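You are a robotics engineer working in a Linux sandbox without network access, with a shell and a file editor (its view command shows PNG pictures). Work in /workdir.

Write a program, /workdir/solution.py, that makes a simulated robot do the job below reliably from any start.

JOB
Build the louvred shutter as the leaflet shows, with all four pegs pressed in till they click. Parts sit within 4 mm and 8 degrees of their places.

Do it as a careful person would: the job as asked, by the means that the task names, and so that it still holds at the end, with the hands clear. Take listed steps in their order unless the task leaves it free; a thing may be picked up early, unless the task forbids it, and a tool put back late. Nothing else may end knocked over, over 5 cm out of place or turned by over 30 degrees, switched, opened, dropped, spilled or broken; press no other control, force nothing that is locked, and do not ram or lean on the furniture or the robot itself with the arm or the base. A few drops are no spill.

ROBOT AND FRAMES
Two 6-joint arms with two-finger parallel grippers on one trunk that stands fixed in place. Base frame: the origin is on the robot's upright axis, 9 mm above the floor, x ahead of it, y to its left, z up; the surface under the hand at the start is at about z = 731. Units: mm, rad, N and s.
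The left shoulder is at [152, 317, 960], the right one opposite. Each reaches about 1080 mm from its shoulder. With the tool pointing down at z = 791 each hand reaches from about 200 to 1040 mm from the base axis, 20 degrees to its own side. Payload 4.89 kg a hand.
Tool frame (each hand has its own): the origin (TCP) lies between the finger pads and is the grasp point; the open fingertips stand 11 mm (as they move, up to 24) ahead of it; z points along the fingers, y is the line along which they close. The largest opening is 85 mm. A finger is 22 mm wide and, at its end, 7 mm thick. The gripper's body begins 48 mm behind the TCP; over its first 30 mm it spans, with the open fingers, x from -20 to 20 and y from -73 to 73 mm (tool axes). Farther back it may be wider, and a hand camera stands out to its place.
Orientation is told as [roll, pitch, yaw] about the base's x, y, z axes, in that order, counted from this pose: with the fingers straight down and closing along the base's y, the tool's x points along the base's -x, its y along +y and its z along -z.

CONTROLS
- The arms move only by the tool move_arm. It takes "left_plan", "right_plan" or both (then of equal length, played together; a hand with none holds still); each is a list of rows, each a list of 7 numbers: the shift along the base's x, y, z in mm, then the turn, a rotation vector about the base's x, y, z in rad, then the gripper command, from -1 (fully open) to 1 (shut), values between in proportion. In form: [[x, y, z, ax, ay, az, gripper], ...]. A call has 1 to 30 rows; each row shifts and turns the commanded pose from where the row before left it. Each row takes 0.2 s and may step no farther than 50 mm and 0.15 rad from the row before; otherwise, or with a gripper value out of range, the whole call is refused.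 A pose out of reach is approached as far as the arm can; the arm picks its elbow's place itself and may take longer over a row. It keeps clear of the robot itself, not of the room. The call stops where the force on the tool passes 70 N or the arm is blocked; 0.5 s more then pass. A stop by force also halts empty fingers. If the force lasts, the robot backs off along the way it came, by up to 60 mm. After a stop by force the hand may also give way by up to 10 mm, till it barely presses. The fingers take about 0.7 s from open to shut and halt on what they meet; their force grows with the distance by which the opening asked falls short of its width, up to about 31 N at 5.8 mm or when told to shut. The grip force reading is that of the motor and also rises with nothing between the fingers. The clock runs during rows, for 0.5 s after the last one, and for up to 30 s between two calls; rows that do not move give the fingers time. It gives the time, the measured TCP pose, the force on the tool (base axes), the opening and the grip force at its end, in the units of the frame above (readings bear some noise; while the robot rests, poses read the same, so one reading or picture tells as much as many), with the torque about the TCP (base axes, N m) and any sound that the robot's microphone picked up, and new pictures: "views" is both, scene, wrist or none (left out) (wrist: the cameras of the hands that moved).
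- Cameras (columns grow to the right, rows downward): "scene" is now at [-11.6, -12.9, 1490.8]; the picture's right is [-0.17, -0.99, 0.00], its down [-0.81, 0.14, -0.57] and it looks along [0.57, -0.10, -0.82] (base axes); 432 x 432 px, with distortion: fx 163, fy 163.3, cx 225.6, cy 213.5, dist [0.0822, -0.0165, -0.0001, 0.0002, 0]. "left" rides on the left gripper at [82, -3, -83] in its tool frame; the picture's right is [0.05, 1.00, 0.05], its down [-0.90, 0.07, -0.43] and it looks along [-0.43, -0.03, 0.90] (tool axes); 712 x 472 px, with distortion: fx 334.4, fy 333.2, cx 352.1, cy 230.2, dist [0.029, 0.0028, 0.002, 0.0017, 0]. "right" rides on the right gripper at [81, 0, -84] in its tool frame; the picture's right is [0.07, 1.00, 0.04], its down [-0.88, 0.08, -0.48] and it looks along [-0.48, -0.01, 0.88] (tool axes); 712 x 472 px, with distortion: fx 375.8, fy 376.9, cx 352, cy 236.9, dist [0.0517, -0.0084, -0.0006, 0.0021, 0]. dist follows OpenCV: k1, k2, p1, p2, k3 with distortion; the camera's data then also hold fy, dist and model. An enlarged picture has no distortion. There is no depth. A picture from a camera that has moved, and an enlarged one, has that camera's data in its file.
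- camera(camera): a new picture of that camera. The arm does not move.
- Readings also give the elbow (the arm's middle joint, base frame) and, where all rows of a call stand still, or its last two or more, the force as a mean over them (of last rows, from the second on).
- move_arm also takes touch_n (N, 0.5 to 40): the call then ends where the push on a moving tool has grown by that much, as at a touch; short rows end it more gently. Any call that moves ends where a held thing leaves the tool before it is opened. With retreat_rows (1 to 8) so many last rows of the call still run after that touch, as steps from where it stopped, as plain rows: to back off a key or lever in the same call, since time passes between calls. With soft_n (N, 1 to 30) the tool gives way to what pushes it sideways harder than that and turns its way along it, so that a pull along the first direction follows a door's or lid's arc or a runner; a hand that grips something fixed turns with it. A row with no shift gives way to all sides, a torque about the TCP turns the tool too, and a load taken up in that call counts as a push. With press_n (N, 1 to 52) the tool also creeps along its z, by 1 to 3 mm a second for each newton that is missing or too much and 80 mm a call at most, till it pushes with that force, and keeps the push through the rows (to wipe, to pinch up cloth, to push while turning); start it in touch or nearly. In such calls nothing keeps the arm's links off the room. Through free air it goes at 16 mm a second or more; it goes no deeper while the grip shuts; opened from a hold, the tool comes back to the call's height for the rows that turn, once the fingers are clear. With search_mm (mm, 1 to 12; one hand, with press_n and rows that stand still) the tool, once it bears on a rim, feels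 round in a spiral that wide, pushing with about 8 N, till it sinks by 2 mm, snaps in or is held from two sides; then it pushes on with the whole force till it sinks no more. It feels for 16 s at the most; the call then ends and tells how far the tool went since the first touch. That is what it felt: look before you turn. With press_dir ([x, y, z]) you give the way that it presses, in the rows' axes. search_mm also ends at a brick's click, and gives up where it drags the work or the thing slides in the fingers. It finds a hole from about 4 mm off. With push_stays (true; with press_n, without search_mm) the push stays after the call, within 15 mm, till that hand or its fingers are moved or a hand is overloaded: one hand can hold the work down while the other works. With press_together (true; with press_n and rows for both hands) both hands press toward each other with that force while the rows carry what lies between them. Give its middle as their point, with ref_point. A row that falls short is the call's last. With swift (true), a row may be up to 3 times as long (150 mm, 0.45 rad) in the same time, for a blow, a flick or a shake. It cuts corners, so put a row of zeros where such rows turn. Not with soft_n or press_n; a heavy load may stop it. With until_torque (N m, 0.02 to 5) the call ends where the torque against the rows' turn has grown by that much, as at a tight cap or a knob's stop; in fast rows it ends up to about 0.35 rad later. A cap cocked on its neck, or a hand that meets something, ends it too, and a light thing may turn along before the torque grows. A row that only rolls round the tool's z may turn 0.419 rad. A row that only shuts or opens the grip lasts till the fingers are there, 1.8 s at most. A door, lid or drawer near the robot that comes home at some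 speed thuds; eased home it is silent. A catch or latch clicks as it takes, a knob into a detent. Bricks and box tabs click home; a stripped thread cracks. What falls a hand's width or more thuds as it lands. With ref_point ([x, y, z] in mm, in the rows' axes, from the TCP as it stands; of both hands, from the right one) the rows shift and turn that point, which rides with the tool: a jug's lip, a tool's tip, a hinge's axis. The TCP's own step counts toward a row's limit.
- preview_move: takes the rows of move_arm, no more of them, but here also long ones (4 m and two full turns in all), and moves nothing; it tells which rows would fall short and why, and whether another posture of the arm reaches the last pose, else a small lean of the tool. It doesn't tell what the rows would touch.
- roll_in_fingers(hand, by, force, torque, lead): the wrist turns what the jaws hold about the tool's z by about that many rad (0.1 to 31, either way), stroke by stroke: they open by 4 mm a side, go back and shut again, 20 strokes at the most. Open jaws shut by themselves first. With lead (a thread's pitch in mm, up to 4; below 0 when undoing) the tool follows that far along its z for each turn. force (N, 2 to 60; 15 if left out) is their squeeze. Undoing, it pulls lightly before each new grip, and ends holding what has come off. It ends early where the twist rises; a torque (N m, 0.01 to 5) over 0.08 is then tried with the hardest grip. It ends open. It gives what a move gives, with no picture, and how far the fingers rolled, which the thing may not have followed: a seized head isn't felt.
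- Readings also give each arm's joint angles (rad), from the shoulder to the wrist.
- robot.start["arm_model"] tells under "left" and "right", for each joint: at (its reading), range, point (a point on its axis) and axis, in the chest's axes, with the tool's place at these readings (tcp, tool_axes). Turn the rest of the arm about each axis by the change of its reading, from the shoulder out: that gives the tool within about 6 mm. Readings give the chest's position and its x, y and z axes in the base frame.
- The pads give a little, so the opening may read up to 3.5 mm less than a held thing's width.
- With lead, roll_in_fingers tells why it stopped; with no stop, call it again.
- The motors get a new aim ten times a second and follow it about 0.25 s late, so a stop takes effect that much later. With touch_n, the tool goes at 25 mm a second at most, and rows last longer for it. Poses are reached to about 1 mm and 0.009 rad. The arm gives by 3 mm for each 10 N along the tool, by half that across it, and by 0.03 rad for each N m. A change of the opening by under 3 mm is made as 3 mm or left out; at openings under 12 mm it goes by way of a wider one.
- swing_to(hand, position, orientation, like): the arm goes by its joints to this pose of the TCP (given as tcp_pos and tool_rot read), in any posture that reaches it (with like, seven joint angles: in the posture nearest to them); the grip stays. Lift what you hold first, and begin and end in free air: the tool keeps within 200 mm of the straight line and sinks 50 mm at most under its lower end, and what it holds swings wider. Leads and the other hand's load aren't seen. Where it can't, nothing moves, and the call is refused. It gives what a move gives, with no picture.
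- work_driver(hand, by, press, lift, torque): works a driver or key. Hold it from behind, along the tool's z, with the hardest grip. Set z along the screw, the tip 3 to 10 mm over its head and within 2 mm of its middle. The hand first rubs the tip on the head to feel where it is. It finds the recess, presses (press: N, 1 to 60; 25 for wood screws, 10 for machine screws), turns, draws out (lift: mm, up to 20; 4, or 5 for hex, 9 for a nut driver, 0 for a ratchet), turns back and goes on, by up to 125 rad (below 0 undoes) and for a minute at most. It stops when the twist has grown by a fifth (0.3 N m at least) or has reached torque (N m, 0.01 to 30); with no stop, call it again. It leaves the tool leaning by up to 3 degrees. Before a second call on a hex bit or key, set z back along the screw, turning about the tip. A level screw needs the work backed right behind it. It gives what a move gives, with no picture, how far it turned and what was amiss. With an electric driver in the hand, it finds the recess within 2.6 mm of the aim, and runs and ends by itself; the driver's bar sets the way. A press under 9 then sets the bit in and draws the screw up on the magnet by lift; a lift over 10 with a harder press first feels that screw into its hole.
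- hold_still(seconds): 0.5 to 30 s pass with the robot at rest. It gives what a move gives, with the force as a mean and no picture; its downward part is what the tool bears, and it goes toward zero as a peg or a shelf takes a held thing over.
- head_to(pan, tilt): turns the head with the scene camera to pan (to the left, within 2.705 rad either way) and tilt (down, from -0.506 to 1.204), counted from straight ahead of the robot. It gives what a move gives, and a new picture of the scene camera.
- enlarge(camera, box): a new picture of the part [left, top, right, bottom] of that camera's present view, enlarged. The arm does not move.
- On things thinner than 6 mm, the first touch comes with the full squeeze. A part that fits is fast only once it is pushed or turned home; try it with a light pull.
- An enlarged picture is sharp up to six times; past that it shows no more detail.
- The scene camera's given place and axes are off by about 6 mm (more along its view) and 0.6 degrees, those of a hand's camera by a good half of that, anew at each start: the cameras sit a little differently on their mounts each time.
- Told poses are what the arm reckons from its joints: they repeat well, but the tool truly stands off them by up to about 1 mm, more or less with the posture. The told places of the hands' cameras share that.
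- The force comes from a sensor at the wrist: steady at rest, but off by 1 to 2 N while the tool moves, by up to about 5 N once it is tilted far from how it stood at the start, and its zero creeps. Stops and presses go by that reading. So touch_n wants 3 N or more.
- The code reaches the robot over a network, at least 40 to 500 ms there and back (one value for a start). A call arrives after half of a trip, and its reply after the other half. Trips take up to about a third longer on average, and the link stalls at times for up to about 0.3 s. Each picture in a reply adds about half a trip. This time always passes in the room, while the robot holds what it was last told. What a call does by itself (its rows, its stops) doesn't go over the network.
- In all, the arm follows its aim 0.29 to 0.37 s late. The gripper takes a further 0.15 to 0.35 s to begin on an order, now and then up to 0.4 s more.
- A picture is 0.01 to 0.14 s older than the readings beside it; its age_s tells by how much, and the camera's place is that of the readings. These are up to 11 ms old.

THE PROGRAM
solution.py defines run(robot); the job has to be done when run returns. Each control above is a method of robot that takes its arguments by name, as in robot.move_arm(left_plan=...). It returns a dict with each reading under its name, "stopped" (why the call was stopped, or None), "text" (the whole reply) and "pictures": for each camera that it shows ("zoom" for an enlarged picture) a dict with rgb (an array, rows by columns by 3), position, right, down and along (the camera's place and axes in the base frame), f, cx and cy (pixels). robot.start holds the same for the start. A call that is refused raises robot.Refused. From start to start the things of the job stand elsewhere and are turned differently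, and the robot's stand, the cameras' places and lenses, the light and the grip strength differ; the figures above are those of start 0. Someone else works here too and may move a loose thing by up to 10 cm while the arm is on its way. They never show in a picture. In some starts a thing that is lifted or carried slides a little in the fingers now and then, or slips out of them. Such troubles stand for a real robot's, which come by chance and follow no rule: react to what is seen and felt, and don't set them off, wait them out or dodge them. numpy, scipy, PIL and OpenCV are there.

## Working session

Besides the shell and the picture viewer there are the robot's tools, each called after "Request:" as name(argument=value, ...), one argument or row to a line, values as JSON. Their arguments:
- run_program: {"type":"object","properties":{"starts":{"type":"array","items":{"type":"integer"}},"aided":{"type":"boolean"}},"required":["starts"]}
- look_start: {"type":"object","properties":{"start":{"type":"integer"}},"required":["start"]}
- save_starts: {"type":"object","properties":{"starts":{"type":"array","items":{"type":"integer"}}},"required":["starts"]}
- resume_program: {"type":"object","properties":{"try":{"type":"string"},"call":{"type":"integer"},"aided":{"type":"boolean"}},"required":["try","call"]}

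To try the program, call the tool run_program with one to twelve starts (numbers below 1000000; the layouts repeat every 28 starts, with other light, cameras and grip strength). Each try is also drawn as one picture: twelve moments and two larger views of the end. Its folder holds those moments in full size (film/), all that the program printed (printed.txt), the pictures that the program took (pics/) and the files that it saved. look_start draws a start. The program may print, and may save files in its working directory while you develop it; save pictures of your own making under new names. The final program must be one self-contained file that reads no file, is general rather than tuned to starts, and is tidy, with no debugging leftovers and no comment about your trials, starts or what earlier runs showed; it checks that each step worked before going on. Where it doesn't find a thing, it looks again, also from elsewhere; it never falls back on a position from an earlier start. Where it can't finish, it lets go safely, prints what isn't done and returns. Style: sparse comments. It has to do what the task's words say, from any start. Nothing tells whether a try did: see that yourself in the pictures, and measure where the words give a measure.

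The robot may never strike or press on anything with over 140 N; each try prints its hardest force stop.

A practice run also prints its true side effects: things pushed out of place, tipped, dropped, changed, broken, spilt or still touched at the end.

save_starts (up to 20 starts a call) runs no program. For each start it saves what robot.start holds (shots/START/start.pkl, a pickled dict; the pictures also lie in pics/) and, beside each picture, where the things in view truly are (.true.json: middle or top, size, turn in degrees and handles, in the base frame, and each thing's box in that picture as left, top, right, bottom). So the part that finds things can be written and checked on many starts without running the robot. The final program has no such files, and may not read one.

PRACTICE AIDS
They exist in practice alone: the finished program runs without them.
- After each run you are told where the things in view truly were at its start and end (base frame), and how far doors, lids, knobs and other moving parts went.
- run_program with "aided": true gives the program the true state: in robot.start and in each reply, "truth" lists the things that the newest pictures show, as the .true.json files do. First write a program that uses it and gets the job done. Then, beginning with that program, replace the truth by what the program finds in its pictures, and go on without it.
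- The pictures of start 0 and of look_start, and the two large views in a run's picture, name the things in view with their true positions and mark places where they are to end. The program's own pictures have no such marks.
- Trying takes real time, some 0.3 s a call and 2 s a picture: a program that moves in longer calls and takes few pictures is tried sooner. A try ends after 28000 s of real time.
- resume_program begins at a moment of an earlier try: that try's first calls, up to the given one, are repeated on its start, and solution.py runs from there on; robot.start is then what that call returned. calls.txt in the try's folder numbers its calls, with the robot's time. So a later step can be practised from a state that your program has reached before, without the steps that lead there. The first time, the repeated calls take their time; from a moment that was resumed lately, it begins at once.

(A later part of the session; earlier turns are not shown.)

Request:
run_program(
  starts=[0,1,4,6,8,65,13,14,15,16,18,24],
  aided=true,
)

```text
start 0: the program ran to its end; ended at 782 s after 375 calls; force stops 0; side effects: none; picture: runs/017_start0/film.png
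truly, at the start (base frame, mm): white shutter frame middle [745.0, -117.0, 754.0], turned -104.0 degrees; teal slat middle [861.0, 320.0, 761.0], turned 83.0 degrees; teal slat middle [856.0, 284.0, 761.0], turned 83.0 degrees; teal slat middle [852.0, 249.0, 761.0], turned 83.0 degrees; teal slat middle [847.0, 213.0, 761.0], turned 83.0 degrees; teal slat middle [843.0, 177.0, 761.0], turned 83.0 degrees; teal slat middle [838.0, 141.0, 761.0], turned 83.0 degrees; teal slat middle [833.0, 106.0, 761.0], turned 83.0 degrees; teal slat middle [829.0, 70.0, 761.0], turned 83.0 degrees; white cover strip middle [719.0, -363.0, 755.0], turned 162.0 degrees; white cover strip middle [726.0, -441.0, 755.0], turned 168.0 degrees; wooden peg middle [664.0, -493.0, 762.0], turned -67.0 degrees; wooden peg middle [720.0, -513.0, 762.0], turned 133.0 degrees; wooden peg middle [537.0, -420.0, 739.0], turned 125.0 degrees; peg board middle [710.0, -451.0, 749.0], turned -109.0 degrees
truly, at the end (base frame, mm): white shutter frame middle [745.0, -117.0, 754.0], turned -104.0 degrees; teal slat middle [741.0, -131.0, 753.0], turned 76.0 degrees; teal slat middle [772.0, -15.0, 753.0], turned 76.0 degrees; teal slat middle [757.0, -73.0, 753.0], turned 76.0 degrees; teal slat middle [764.0, -44.0, 753.0], turned 76.0 degrees; teal slat middle [749.0, -102.0, 753.0], turned 76.0 degrees; teal slat middle [720.0, -219.0, 753.0], turned -104.0 degrees; teal slat middle [734.0, -160.0, 753.0], turned 76.0 degrees; teal slat middle [726.0, -189.0, 753.0], turned 76.0 degrees; white cover strip middle [838.0, -142.0, 779.0], turned 76.0 degrees; white cover strip middle [652.0, -94.0, 779.0], turned -104.0 degrees; wooden peg middle [813.0, -238.0, 780.0], turned 145.0 degrees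; wooden peg middle [677.0, 3.0, 780.0], turned -65.0 degrees; wooden peg middle [863.0, -44.0, 780.0], turned 94.0 degrees; folded red t-shirt middle [879.0, 600.0, 762.0], turned -100.0 degrees; folded red t-shirt middle [888.0, 590.0, 741.0], turned -103.0 degrees

start 1: the program ran to its end; ended at 1038 s after 511 calls; force stops 0; side effects: none; picture: runs/017_start1/film.png
truly, at the start (base frame, mm): white shutter frame middle [887.0, 226.0, 761.0], turned -79.0 degrees; teal slat middle [715.0, 670.0, 768.0], turned 121.0 degrees; teal slat middle [734.0, 639.0, 768.0], turned 121.0 degrees; teal slat middle [752.0, 609.0, 768.0], turned 121.0 degrees; teal slat middle [771.0, 578.0, 768.0], turned 121.0 degrees; teal slat middle [789.0, 547.0, 768.0], turned 121.0 degrees; teal slat middle [808.0, 516.0, 768.0], turned 121.0 degrees; teal slat middle [826.0, 485.0, 768.0], turned 121.0 degrees; teal slat middle [844.0, 454.0, 768.0], turned 121.0 degrees; white cover strip middle [910.0, -16.0, 762.0], turned -168.0 degrees; white cover strip middle [914.0, -89.0, 762.0], turned -175.0 degrees; wooden peg middle [968.0, -214.0, 745.0], turned -99.0 degrees; wooden peg middle [901.0, -178.0, 769.0], turned -23.0 degrees; wooden peg middle [963.0, -148.0, 769.0], turned -58.0 degrees; wooden peg middle [740.0, -11.0, 746.0], turned -119.0 degrees; slat board middle [780.0, 562.0, 750.0], turned -59.0 degrees
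truly, at the end (base frame, mm): white shutter frame middle [885.0, 228.0, 761.0], turned -79.0 degrees; teal slat middle [882.0, 244.0, 760.0], turned 101.0 degrees; teal slat middle [893.0, 185.0, 760.0], turned 101.0 degrees; teal slat middle [887.0, 214.0, 760.0], turned 101.0 degrees; teal slat middle [898.0, 155.0, 760.0], turned 101.0 degrees; teal slat middle [864.0, 332.0, 760.0], turned 101.0 degrees; teal slat middle [870.0, 303.0, 760.0], turned 101.0 degrees; teal slat middle [876.0, 273.0, 760.0], turned 101.0 degrees; teal slat middle [904.0, 126.0, 760.0], turned 101.0 degrees; white cover strip middle [791.0, 210.0, 786.0], turned 101.0 degrees; white cover strip middle [979.0, 247.0, 786.0], turned 101.0 degrees; wooden peg middle [959.0, 345.0, 787.0], turned 27.0 degrees; wooden peg middle [810.0, 112.0, 787.0], turned 4.0 degrees; wooden peg middle [771.0, 308.0, 787.0], turned -32.0 degrees; wooden peg middle [998.0, 149.0, 787.0], turned 162.0 degrees; folded red t-shirt middle [659.0, 940.0, 769.0], turned -76.0 degrees

start 4: the program ran to its end; ended at 1753 s after 780 calls; force stops 0; side effects: none; picture: runs/017_start4/film.png
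truly, at the start (base frame, mm): white shutter frame middle [764.0, -314.0, 761.0], turned -109.0 degrees; teal slat middle [863.0, 145.0, 768.0], turned 72.0 degrees; teal slat middle [852.0, 111.0, 768.0], turned 72.0 degrees; teal slat middle [841.0, 77.0, 768.0], turned 72.0 degrees; teal slat middle [830.0, 42.0, 768.0], turned 72.0 degrees; teal slat middle [819.0, 8.0, 768.0], turned 72.0 degrees; teal slat middle [808.0, -26.0, 768.0], turned 72.0 degrees; teal slat middle [797.0, -61.0, 768.0], turned 72.0 degrees; teal slat middle [787.0, -95.0, 768.0], turned 72.0 degrees; white cover strip middle [700.0, -524.0, 762.0], turned -26.0 degrees; white cover strip middle [652.0, -589.0, 762.0], turned 162.0 degrees; wooden peg middle [566.0, -370.0, 746.0], turned 154.0 degrees; wooden peg middle [609.0, -646.0, 769.0], turned 59.0 degrees; wooden peg middle [670.0, -653.0, 769.0], turned 80.0 degrees; wooden peg middle [560.0, -420.0, 746.0], turned -108.0 degrees; peg board middle [667.0, -591.0, 756.0], turned -116.0 degrees
truly, at the end (base frame, mm): white shutter frame middle [662.0, -332.0, 761.0], turned -105.0 degrees; teal slat middle [636.0, -433.0, 760.0], turned 75.0 degrees; teal slat middle [689.0, -230.0, 760.0], turned 75.0 degrees; teal slat middle [680.0, -259.0, 760.0], turned 75.0 degrees; teal slat middle [659.0, -346.0, 760.0], turned 75.0 degrees; teal slat middle [666.0, -317.0, 760.0], turned 75.0 degrees; teal slat middle [652.0, -375.0, 760.0], turned -105.0 degrees; teal slat middle [644.0, -404.0, 760.0], turned -105.0 degrees; teal slat middle [673.0, -288.0, 760.0], turned -105.0 degrees; white cover strip middle [569.0, -308.0, 786.0], turned -104.0 degrees; white cover strip middle [755.0, -356.0, 786.0], turned 76.0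 degrees; wooden peg middle [649.0, 0.0, 746.0], turned -180.0 degrees; wooden peg middle [544.0, -404.0, 787.0], turned -151.0 degrees; wooden peg middle [594.0, -211.0, 787.0], turned 139.0 degrees; wooden peg middle [780.0, -259.0, 787.0], turned -166.0 degrees; peg board middle [659.0, -609.0, 756.0], turned -108.0 degrees
Stopped: the peg's place is out of reach.
Not done: 1 of the 4 pegs.

start 6: the program ran to its end; ended at 993 s after 446 calls; force stops 0; side effects: none; picture: runs/017_start6/film.png
truly, at the start (base frame, mm): white shutter frame middle [807.0, -14.0, 769.0], turned -72.0 degrees; teal slat middle [725.0, 445.0, 776.0], turned 109.0 degrees; teal slat middle [736.0, 411.0, 776.0], turned 109.0 degrees; teal slat middle [748.0, 377.0, 776.0], turned 109.0 degrees; teal slat middle [760.0, 343.0, 776.0], turned 109.0 degrees; teal slat middle [771.0, 309.0, 776.0], turned 109.0 degrees; teal slat middle [783.0, 275.0, 776.0], turned 109.0 degrees; teal slat middle [795.0, 241.0, 776.0], turned 109.0 degrees; teal slat middle [806.0, 207.0, 776.0], turned 109.0 degrees; white cover strip middle [851.0, -261.0, 770.0], turned -157.0 degrees; white cover strip middle [864.0, -324.0, 770.0], turned -159.0 degrees; wooden peg middle [761.0, -429.0, 757.0], turned -165.0 degrees; wooden peg middle [878.0, -392.0, 777.0], turned 115.0 degrees; wooden peg middle [941.0, -393.0, 776.0], turned 1.0 degrees; folded red t-shirt middle [664.0, 720.0, 777.0], turned -79.0 degrees; folded red t-shirt middle [676.0, 714.0, 756.0], turned -81.0 degrees
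truly, at the end (base frame, mm): white shutter frame middle [806.0, -14.0, 769.0], turned -73.0 degrees; teal slat middle [775.0, 87.0, 768.0], turned 107.0 degrees; teal slat middle [784.0, 59.0, 768.0], turned 107.0 degrees; teal slat middle [793.0, 30.0, 768.0], turned 107.0 degrees; teal slat middle [802.0, 1.0, 768.0], turned 107.0 degrees; teal slat middle [837.0, -113.0, 768.0], turned 107.0 degrees; teal slat middle [811.0, -27.0, 768.0], turned 107.0 degrees; teal slat middle [828.0, -85.0, 768.0], turned 107.0 degrees; teal slat middle [820.0, -56.0, 768.0], turned 107.0 degrees; white cover strip middle [898.0, 15.0, 794.0], turned -73.0 degrees; white cover strip middle [715.0, -42.0, 794.0], turned -73.0 degrees; wooden peg middle [868.0, 110.0, 795.0], turned -145.0 degrees; wooden peg middle [745.0, -138.0, 795.0], turned -78.0 degrees; wooden peg middle [685.0, 53.0, 795.0], turned 33.0 degrees; wooden peg middle [928.0, -81.0, 795.0], turned -161.0 degrees; folded red t-shirt middle [664.0, 720.0, 777.0], turned -79.0 degrees

start 8: the program ran to its end; ended at 855 s after 363 calls; force stops 0; side effects: none; picture: runs/017_start8/film.png
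truly, at the start (base frame, mm): white shutter frame middle [765.0, -219.0, 768.0], turned -92.0 degrees; teal slat middle [846.0, 248.0, 775.0], turned 86.0 degrees; teal slat middle [844.0, 212.0, 775.0], turned 86.0 degrees; teal slat middle [842.0, 176.0, 775.0], turned 86.0 degrees; teal slat middle [839.0, 140.0, 775.0], turned 86.0 degrees; teal slat middle [837.0, 105.0, 775.0], turned 86.0 degrees; teal slat middle [835.0, 69.0, 775.0], turned 86.0 degrees; teal slat middle [832.0, 33.0, 775.0], turned 86.0 degrees; teal slat middle [830.0, -3.0, 775.0], turned 86.0 degrees; white cover strip middle [761.0, -446.0, 769.0], turned -11.0 degrees; white cover strip middle [722.0, -518.0, 769.0], turned 177.0 degrees; wooden peg middle [545.0, -568.0, 753.0], turned -5.0 degrees; wooden peg middle [704.0, -601.0, 776.0], turned -116.0 degrees; wooden peg middle [748.0, -566.0, 776.0], turned -63.0 degrees; peg board middle [743.0, -530.0, 763.0], turned -96.0 degrees; slat board middle [838.0, 123.0, 757.0], turned -94.0 degrees
truly, at the end (base frame, mm): white shutter frame middle [765.0, -219.0, 768.0], turned -92.0 degrees; teal slat middle [767.0, -113.0, 767.0], turned 88.0 degrees; teal slat middle [761.0, -323.0, 767.0], turned 88.0 degrees; teal slat middle [767.0, -143.0, 767.0], turned 88.0 degrees; teal slat middle [765.0, -233.0, 767.0], turned -92.0 degrees; teal slat middle [767.0, -173.0, 767.0], turned 88.0 degrees; teal slat middle [765.0, -203.0, 767.0], turned -92.0 degrees; teal slat middle [762.0, -293.0, 767.0], turned -92.0 degrees; teal slat middle [763.0, -263.0, 767.0], turned -92.0 degrees; white cover strip middle [670.0, -245.0, 805.0], turned 88.0 degrees; white cover strip middle [668.0, -216.0, 793.0], turned -92.0 degrees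; wooden peg middle [545.0, -568.0, 753.0], turned -5.0 degrees; wooden peg middle [704.0, -601.0, 776.0], turned -116.0 degrees; wooden peg middle [748.0, -566.0, 776.0], turned -63.0 degrees; wooden peg middle [853.0, -598.0, 763.0], turned -176.0 degrees; folded red t-shirt middle [848.0, 534.0, 776.0], turned -97.0 degrees
Stopped: the strip did not go in.
Not done: 2 of the 2 strips.
Not done: 4 of the 4 pegs.

start 65: the program ran to its end; ended at 927 s after 438 calls; force stops 0; side effects: none; picture: runs/017_start65/film.png
truly, at the start (base frame, mm): white shutter frame middle [888.0, -63.0, 755.0], turned -104.0 degrees; teal slat middle [967.0, 402.0, 762.0], turned 71.0 degrees; teal slat middle [955.0, 368.0, 762.0], turned 71.0 degrees; teal slat middle [944.0, 334.0, 762.0], turned 71.0 degrees; teal slat middle [932.0, 300.0, 762.0], turned 71.0 degrees; teal slat middle [920.0, 265.0, 762.0], turned 71.0 degrees; teal slat middle [908.0, 231.0, 762.0], turned 71.0 degrees; teal slat middle [896.0, 197.0, 762.0], turned 71.0 degrees; teal slat middle [885.0, 163.0, 762.0], turned 71.0 degrees; white cover strip middle [836.0, -267.0, 756.0], turned 165.0 degrees; white cover strip middle [810.0, -335.0, 756.0], turned 164.0 degrees; wooden peg middle [803.0, -476.0, 740.0], turned 119.0 degrees; wooden peg middle [780.0, -419.0, 761.0], turned 22.0 degrees; wooden peg middle [841.0, -407.0, 763.0], turned -101.0 degrees; wooden peg middle [660.0, -354.0, 740.0], turned 55.0 degrees; peg board middle [822.0, -347.0, 750.0], turned -101.0 degrees
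truly, at the end (base frame, mm): white shutter frame middle [885.0, -65.0, 755.0], turned -104.0 degrees; teal slat middle [861.0, -167.0, 754.0], turned 76.0 degrees; teal slat middle [874.0, -108.0, 754.0], turned 76.0 degrees; teal slat middle [868.0, -138.0, 754.0], turned 76.0 degrees; teal slat middle [896.0, -21.0, 754.0], turned 76.0 degrees; teal slat middle [882.0, -79.0, 754.0], turned 76.0 degrees; teal slat middle [909.0, 38.0, 754.0], turned 76.0 degrees; teal slat middle [888.0, -50.0, 754.0], turned 76.0 degrees; teal slat middle [903.0, 8.0, 754.0], turned 76.0 degrees; white cover strip middle [979.0, -88.0, 780.0], turned -104.0 degrees; white cover strip middle [792.0, -43.0, 780.0], turned -104.0 degrees; wooden peg middle [955.0, -185.0, 781.0], turned 26.0 degrees; folded red t-shirt middle [976.0, 691.0, 763.0], turned -100.0 degrees; folded red t-shirt middle [985.0, 681.0, 742.0], turned -102.0 degrees

start 13: the program ran to its end; ended at 838 s after 419 calls; force stops 0; side effects: none; picture: runs/017_start13/film.png
truly, at the start (base frame, mm): white shutter frame middle [833.0, 24.0, 764.0], turned 20.0 degrees; teal slat middle [700.0, 473.0, 771.0], turned 102.0 degrees; teal slat middle [707.0, 437.0, 771.0], turned -78.0 degrees; teal slat middle [715.0, 402.0, 771.0], turned 102.0 degrees; teal slat middle [722.0, 367.0, 771.0], turned 102.0 degrees; teal slat middle [729.0, 331.0, 771.0], turned 102.0 degrees; teal slat middle [736.0, 296.0, 771.0], turned 102.0 degrees; teal slat middle [744.0, 261.0, 771.0], turned 102.0 degrees; teal slat middle [751.0, 226.0, 771.0], turned 102.0 degrees; white cover strip middle [836.0, -166.0, 765.0], turned -168.0 degrees; white cover strip middle [847.0, -233.0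, 765.0], turned 13.0 degrees; wooden peg middle [985.0, -332.0, 749.0], turned 45.0 degrees; wooden peg middle [849.0, -277.0, 771.0], turned -89.0 degrees; wooden peg middle [918.0, -275.0, 772.0], turned -70.0 degrees; slat board middle [726.0, 349.0, 753.0], turned -78.0 degrees
truly, at the end (base frame, mm): white shutter frame middle [832.0, 24.0, 764.0], turned 20.0 degrees; teal slat middle [789.0, 9.0, 763.0], turned -160.0 degrees; teal slat middle [817.0, 19.0, 763.0], turned -160.0 degrees; teal slat middle [874.0, 39.0, 763.0], turned 20.0 degrees; teal slat middle [902.0, 50.0, 763.0], turned 20.0 degrees; teal slat middle [846.0, 29.0, 763.0], turned 20.0 degrees; teal slat middle [733.0, -12.0, 763.0], turned 20.0 degrees; teal slat middle [761.0, -1.0, 763.0], turned 20.0 degrees; teal slat middle [930.0, 60.0, 763.0], turned 20.0 degrees; white cover strip middle [799.0, 115.0, 789.0], turned -160.0 degrees; white cover strip middle [865.0, -65.0, 789.0], turned 20.0 degrees; wooden peg middle [985.0, -332.0, 749.0], turned 45.0 degrees; wooden peg middle [849.0, -277.0, 771.0], turned -89.0 degrees; wooden peg middle [918.0, -275.0, 772.0], turned -70.0 degrees; wooden peg middle [726.0, -352.0, 749.0], turned 32.0 degrees; folded red t-shirt middle [615.0, 761.0, 772.0], turned -76.0 degrees
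truly, parts that move: brown gift mailer right front ear turns from 90 (shut) to 0 (open) degrees: -0 at the start, -0 to -0 on the way, -0 at the end
Stopped: the frame is not where it was.
Not done: 2 of the 2 strips.
Not done: 4 of the 4 pegs.

start 14: the program ran to its end; ended at 2359 s after 1089 calls; force stops 0; side effects: none; picture: runs/017_start14/film.png
truly, at the start (base frame, mm): white shutter frame middle [886.0, -42.0, 767.0], turned -72.0 degrees; teal slat middle [755.0, 416.0, 774.0], turned 99.0 degrees; teal slat middle [760.0, 380.0, 774.0], turned 99.0 degrees; teal slat middle [766.0, 345.0, 774.0], turned 99.0 degrees; teal slat middle [771.0, 309.0, 774.0], turned 99.0 degrees; teal slat middle [777.0, 274.0, 774.0], turned 99.0 degrees; teal slat middle [783.0, 238.0, 774.0], turned 99.0 degrees; teal slat middle [788.0, 202.0, 774.0], turned 99.0 degrees; teal slat middle [794.0, 167.0, 774.0], turned 99.0 degrees; white cover strip middle [892.0, -247.0, 768.0], turned -163.0 degrees; white cover strip middle [900.0, -329.0, 768.0], turned -167.0 degrees; wooden peg middle [981.0, -458.0, 752.0], turned -158.0 degrees; wooden peg middle [885.0, -397.0, 776.0], turned 125.0 degrees; wooden peg middle [944.0, -384.0, 776.0], turned 155.0 degrees; wooden peg middle [1076.0, -248.0, 752.0], turned 61.0 degrees; slat board middle [774.0, 291.0, 756.0], turned -81.0 degrees
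truly, at the end (base frame, mm): white shutter frame middle [886.0, -43.0, 767.0], turned -72.0 degrees; teal slat middle [863.0, 29.0, 767.0], turned -72.0 degrees; teal slat middle [855.0, 58.0, 767.0], turned 108.0 degrees; teal slat middle [918.0, -142.0, 767.0], turned 108.0 degrees; teal slat middle [882.0, -28.0, 767.0], turned 108.0 degrees; teal slat middle [871.0, 0.0, 767.0], turned 108.0 degrees; teal slat middle [891.0, -56.0, 767.0], turned 108.0 degrees; teal slat middle [909.0, -114.0, 767.0], turned 108.0 degrees; teal slat middle [899.0, -85.0, 767.0], turned 108.0 degrees; white cover strip middle [795.0, -72.0, 792.0], turned -72.0 degrees; white cover strip middle [978.0, -14.0, 792.0], turned -72.0 degrees; wooden peg middle [1008.0, -109.0, 794.0], turned -136.0 degrees; folded red t-shirt middle [622.0, 682.0, 776.0], turned -76.0 degrees; folded red t-shirt middle [634.0, 677.0, 754.0], turned -78.0 degrees; pink wrapped soap middle [839.0, 658.0, 754.0], turned -120.0 degrees; green soap dish middle [833.0, 786.0, 752.0], turned -107.0 degrees
truly, parts that move: brown gift mailer left lid wing turns from 90 (shut) to 0 (open) degrees: 0 at the start, 0 to 0 on the way, 0 at the end; brown gift mailer lid turns from 90 (shut) to 0 (open) degrees: -0 at the start, -0 to -0 on the way, -0 at the end

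start 15: the program ran to its end; ended at 989 s after 471 calls; force stops 0; side effects: none; picture: runs/017_start15/film.png
truly, at the start (base frame, mm): white shutter frame middle [801.0, 105.0, 769.0], turned -87.0 degrees; teal slat middle [1020.0, -169.0, 776.0], turned 3.0 degrees; teal slat middle [984.0, -170.0, 776.0], turned 3.0 degrees; teal slat middle [948.0, -172.0, 776.0], turned 3.0 degrees; teal slat middle [912.0, -174.0, 776.0], turned 3.0 degrees; teal slat middle [876.0, -176.0, 776.0], turned 3.0 degrees; teal slat middle [840.0, -178.0, 776.0], turned 3.0 degrees; teal slat middle [804.0, -179.0, 776.0], turned 3.0 degrees; teal slat middle [768.0, -181.0, 776.0], turned 3.0 degrees; white cover strip middle [753.0, 430.0, 770.0], turned 106.0 degrees; white cover strip middle [826.0, 461.0, 770.0], turned 98.0 degrees; wooden peg middle [924.0, 409.0, 764.0], turned 4.0 degrees; wooden peg middle [886.0, 436.0, 777.0], turned 162.0 degrees; wooden peg middle [869.0, 494.0, 777.0], turned 41.0 degrees; wooden peg middle [974.0, -315.0, 754.0], turned -105.0 degrees; peg board middle [825.0, 450.0, 764.0], turned 16.0 degrees
truly, at the end (base frame, mm): white shutter frame middle [800.0, 112.0, 769.0], turned -87.0 degrees; teal slat middle [806.0, 7.0, 768.0], turned -87.0 degrees; teal slat middle [804.0, 37.0, 768.0], turned -87.0 degrees; teal slat middle [793.0, 217.0, 768.0], turned -87.0 degrees; teal slat middle [796.0, 187.0, 768.0], turned -87.0 degrees; teal slat middle [798.0, 157.0, 768.0], turned -87.0 degrees; teal slat middle [804.0, 67.0, 768.0], turned 93.0 degrees; teal slat middle [801.0, 97.0, 768.0], turned 93.0 degrees; teal slat middle [799.0, 127.0, 768.0], turned 93.0 degrees; white cover strip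 middle [704.0, 106.0, 794.0], turned 93.0 degrees; white cover strip middle [896.0, 117.0, 794.0], turned -87.0 degrees; wooden peg middle [902.0, 17.0, 795.0], turned 140.0 degrees; wooden peg middle [710.0, 6.0, 795.0], turned 60.0 degrees; wooden peg middle [699.0, 206.0, 795.0], turned -45.0 degrees; wooden peg middle [890.0, 217.0, 795.0], turned -142.0 degrees; folded red t-shirt middle [750.0, 860.0, 777.0], turned -84.0 degrees

start 16: the program ran to its end; ended at 906 s after 420 calls; force stops 0; side effects: none; picture: runs/017_start16/film.png
truly, at the start (base frame, mm): white shutter frame middle [815.0, -40.0, 755.0], turned -162.0 degrees; teal slat middle [713.0, -345.0, 762.0], turned -172.0 degrees; teal slat middle [748.0, -340.0, 762.0], turned -172.0 degrees; teal slat middle [784.0, -335.0, 762.0], turned -172.0 degrees; teal slat middle [819.0, -329.0, 762.0], turned -172.0 degrees; teal slat middle [855.0, -324.0, 762.0], turned -172.0 degrees; teal slat middle [891.0, -319.0, 762.0], turned -172.0 degrees; teal slat middle [926.0, -314.0, 762.0], turned -172.0 degrees; teal slat middle [962.0, -308.0, 762.0], turned -172.0 degrees; white cover strip middle [880.0, 307.0, 756.0], turned 90.0 degrees; white cover strip middle [802.0, 331.0, 756.0], turned 87.0 degrees; wooden peg middle [691.0, -478.0, 740.0], turned -123.0 degrees; wooden peg middle [715.0, 336.0, 762.0], turned -125.0 degrees; wooden peg middle [741.0, 280.0, 764.0], turned 13.0 degrees; wooden peg middle [826.0, -448.0, 740.0], turned -86.0 degrees; peg board middle [795.0, 313.0, 750.0], turned -177.0 degrees
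truly, at the end (base frame, mm): white shutter frame middle [817.0, -40.0, 755.0], turned -161.0 degrees; teal slat middle [832.0, -34.0, 755.0], turned -161.0 degrees; teal slat middle [860.0, -25.0, 755.0], turned 19.0 degrees; teal slat middle [804.0, -45.0, 755.0], turned -161.0 degrees; teal slat middle [775.0, -54.0, 755.0], turned 19.0 degrees; teal slat middle [718.0, -73.0, 755.0], turned 19.0 degrees; teal slat middle [918.0, -6.0, 755.0], turned 19.0 degrees; teal slat middle [889.0, -15.0, 755.0], turned 19.0 degrees; teal slat middle [747.0, -63.0, 755.0], turned 19.0 degrees; white cover strip middle [786.0, 51.0, 780.0], turned -161.0 degrees; white cover strip middle [848.0, -131.0, 780.0], turned -162.0 degrees; wooden peg middle [882.0, 83.0, 782.0], turned -150.0 degrees; wooden peg middle [692.0, 20.0, 782.0], turned -118.0 degrees; wooden peg middle [753.0, -162.0, 782.0], turned -173.0 degrees; folded red t-shirt middle [753.0, 713.0, 764.0], turned -87.0 degrees; folded red t-shirt middle [764.0, 706.0, 742.0], turned -90.0 degrees

start 18: the program ran to its end; ended at 1244 s after 513 calls; force stops 0; side effects: none; picture: runs/017_start18/film.png
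truly, at the start (base frame, mm): white shutter frame middle [806.0, -168.0, 763.0], turned -11.0 degrees; teal slat middle [930.0, 303.0, 770.0], turned 72.0 degrees; teal slat middle [919.0, 269.0, 770.0], turned 72.0 degrees; teal slat middle [908.0, 234.0, 770.0], turned 72.0 degrees; teal slat middle [897.0, 200.0, 770.0], turned 72.0 degrees; teal slat middle [886.0, 166.0, 770.0], turned 72.0 degrees; teal slat middle [875.0, 132.0, 770.0], turned 72.0 degrees; teal slat middle [864.0, 97.0, 770.0], turned 72.0 degrees; teal slat middle [853.0, 63.0, 770.0], turned 72.0 degrees; white cover strip middle [770.0, -386.0, 764.0], turned 170.0 degrees; white cover strip middle [765.0, -441.0, 764.0], turned 170.0 degrees; wooden peg middle [579.0, -411.0, 748.0], turned -56.0 degrees; wooden peg middle [724.0, -497.0, 771.0], turned -6.0 degrees; wooden peg middle [783.0, -508.0, 771.0], turned -33.0 degrees; wooden peg middle [644.0, -467.0, 758.0], turned -25.0 degrees; peg board middle [763.0, -449.0, 758.0], turned -100.0 degrees
truly, at the end (base frame, mm): white shutter frame middle [804.0, -165.0, 763.0], turned -10.0 degrees; teal slat middle [729.0, -152.0, 762.0], turned -10.0 degrees; teal slat middle [700.0, -147.0, 762.0], turned -10.0 degrees; teal slat middle [907.0, -183.0, 762.0], turned -10.0 degrees; teal slat middle [877.0, -177.0, 762.0], turned -10.0 degrees; teal slat middle [818.0, -167.0, 762.0], turned 170.0 degrees; teal slat middle [789.0, -162.0, 762.0], turned 170.0 degrees; teal slat middle [848.0, -172.0, 762.0], turned 170.0 degrees; teal slat middle [759.0, -158.0, 762.0], turned 170.0 degrees; white cover strip middle [787.0, -259.0, 788.0], turned 170.0 degrees; white cover strip middle [821.0, -70.0, 788.0], turned 170.0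 degrees; wooden peg middle [919.0, -88.0, 789.0], turned -165.0 degrees; wooden peg middle [689.0, -242.0, 789.0], turned -60.0 degrees; wooden peg middle [722.0, -53.0, 789.0], turned -103.0 degrees; peg board middle [763.0, -448.0, 758.0], turned -100.0 degrees; folded red t-shirt middle [963.0, 589.0, 771.0], turned -103.0 degrees

start 24: the program ran to its end; ended at 1133 s after 520 calls; force stops 0; side effects: none; picture: runs/017_start24/film.png
truly, at the start (base frame, mm): white shutter frame middle [805.0, 39.0, 763.0], turned -79.0 degrees; teal slat middle [721.0, 473.0, 770.0], turned 101.0 degrees; teal slat middle [728.0, 437.0, 770.0], turned 101.0 degrees; teal slat middle [735.0, 402.0, 770.0], turned 101.0 degrees; teal slat middle [741.0, 367.0, 770.0], turned 101.0 degrees; teal slat middle [748.0, 331.0, 770.0], turned 101.0 degrees; teal slat middle [755.0, 296.0, 770.0], turned 101.0 degrees; teal slat middle [761.0, 260.0, 770.0], turned -80.0 degrees; teal slat middle [768.0, 225.0, 770.0], turned -79.0 degrees; white cover strip middle [842.0, -207.0, 764.0], turned -169.0 degrees; white cover strip middle [863.0, -286.0, 764.0], turned -170.0 degrees; wooden peg middle [963.0, -127.0, 748.0], turned 156.0 degrees; wooden peg middle [837.0, -340.0, 772.0], turned 32.0 degrees; wooden peg middle [890.0, -350.0, 771.0], turned 15.0 degrees; wooden peg middle [1036.0, -206.0, 748.0], turned 85.0 degrees; peg board middle [856.0, -280.0, 758.0], turned -79.0 degrees
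truly, at the end (base frame, mm): white shutter frame middle [803.0, 41.0, 763.0], turned -78.0 degrees; teal slat middle [787.0, 115.0, 763.0], turned 102.0 degrees; teal slat middle [782.0, 144.0, 763.0], turned 102.0 degrees; teal slat middle [794.0, 86.0, 763.0], turned 102.0 degrees; teal slat middle [800.0, 56.0, 763.0], turned 102.0 degrees; teal slat middle [806.0, 27.0, 763.0], turned 102.0 degrees; teal slat middle [825.0, -61.0, 763.0], turned 102.0 degrees; teal slat middle [812.0, -3.0, 763.0], turned -78.0 degrees; teal slat middle [819.0, -32.0, 763.0], turned -78.0 degrees; white cover strip middle [897.0, 60.0, 788.0], turned 102.0 degrees; white cover strip middle [697.0, 80.0, 791.0], turned 102.0 degrees; wooden peg middle [963.0, -127.0, 748.0], turned 156.0 degrees; wooden peg middle [837.0, -340.0, 772.0], turned 32.0 degrees; wooden peg middle [890.0, -350.0, 771.0], turned 15.0 degrees; folded red t-shirt middle [620.0, 751.0, 772.0], turned -78.0 degrees; folded red t-shirt middle [633.0, 746.0, 750.0], turned -81.0 degrees
Stopped: the frame is not where it was.
Not done: 2 of the 2 strips.
Not done: 4 of the 4 pegs.
```

```bash
cd /workdir && wc -l src/*.py dev/*.py && ls runs | tail -20
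```

```text
   157 src/10_geometry.py
   124 src/20_kinematics.py
    64 src/30_views.py
   166 src/40_shapes.py
   272 src/50_seeing.py
   123 src/60_robot.py
   124 src/70_bench.py
   234 src/75_scout.py
   492 src/80_job.py
    28 dev/base0.py
    85 dev/collect.py
    37 dev/data.py
    76 dev/debug.py
    20 dev/e1.py
    10 dev/ed.py
    23 dev/ex1.py
    18 dev/ex2.py
    41 dev/ex3.py
    31 dev/feas.py
    26 dev/k0.py
    24 dev/m1.py
    23 dev/m2.py
     4 dev/m3.py
    30 dev/meas.py
    13 dev/mkworlds.py
   129 dev/mock.py
    41 dev/plan.py
    21 dev/show.py
    15 dev/stands.py
     7 dev/t1.py
    15 dev/t10.py
    22 dev/t11.py
    17 dev/t12.py
    13 dev/t13.py
    14 dev/t2.py
     9 dev/t3.py
    10 dev/t4.py
    24 dev/t5.py
    21 dev/t6.py
    18 dev/t7.py
    21 dev/t8.py
    33 dev/t9.py
    11 dev/x1.py
  2686 total
011_start0
012_start0
013_start0
014_start0
014_start2
014_start23
014_start5
016_start15
017_start0
017_start1
017_start13
017_start14
017_start15
017_start16
017_start18
017_start24
017_start4
017_start6
017_start65
017_start8
```

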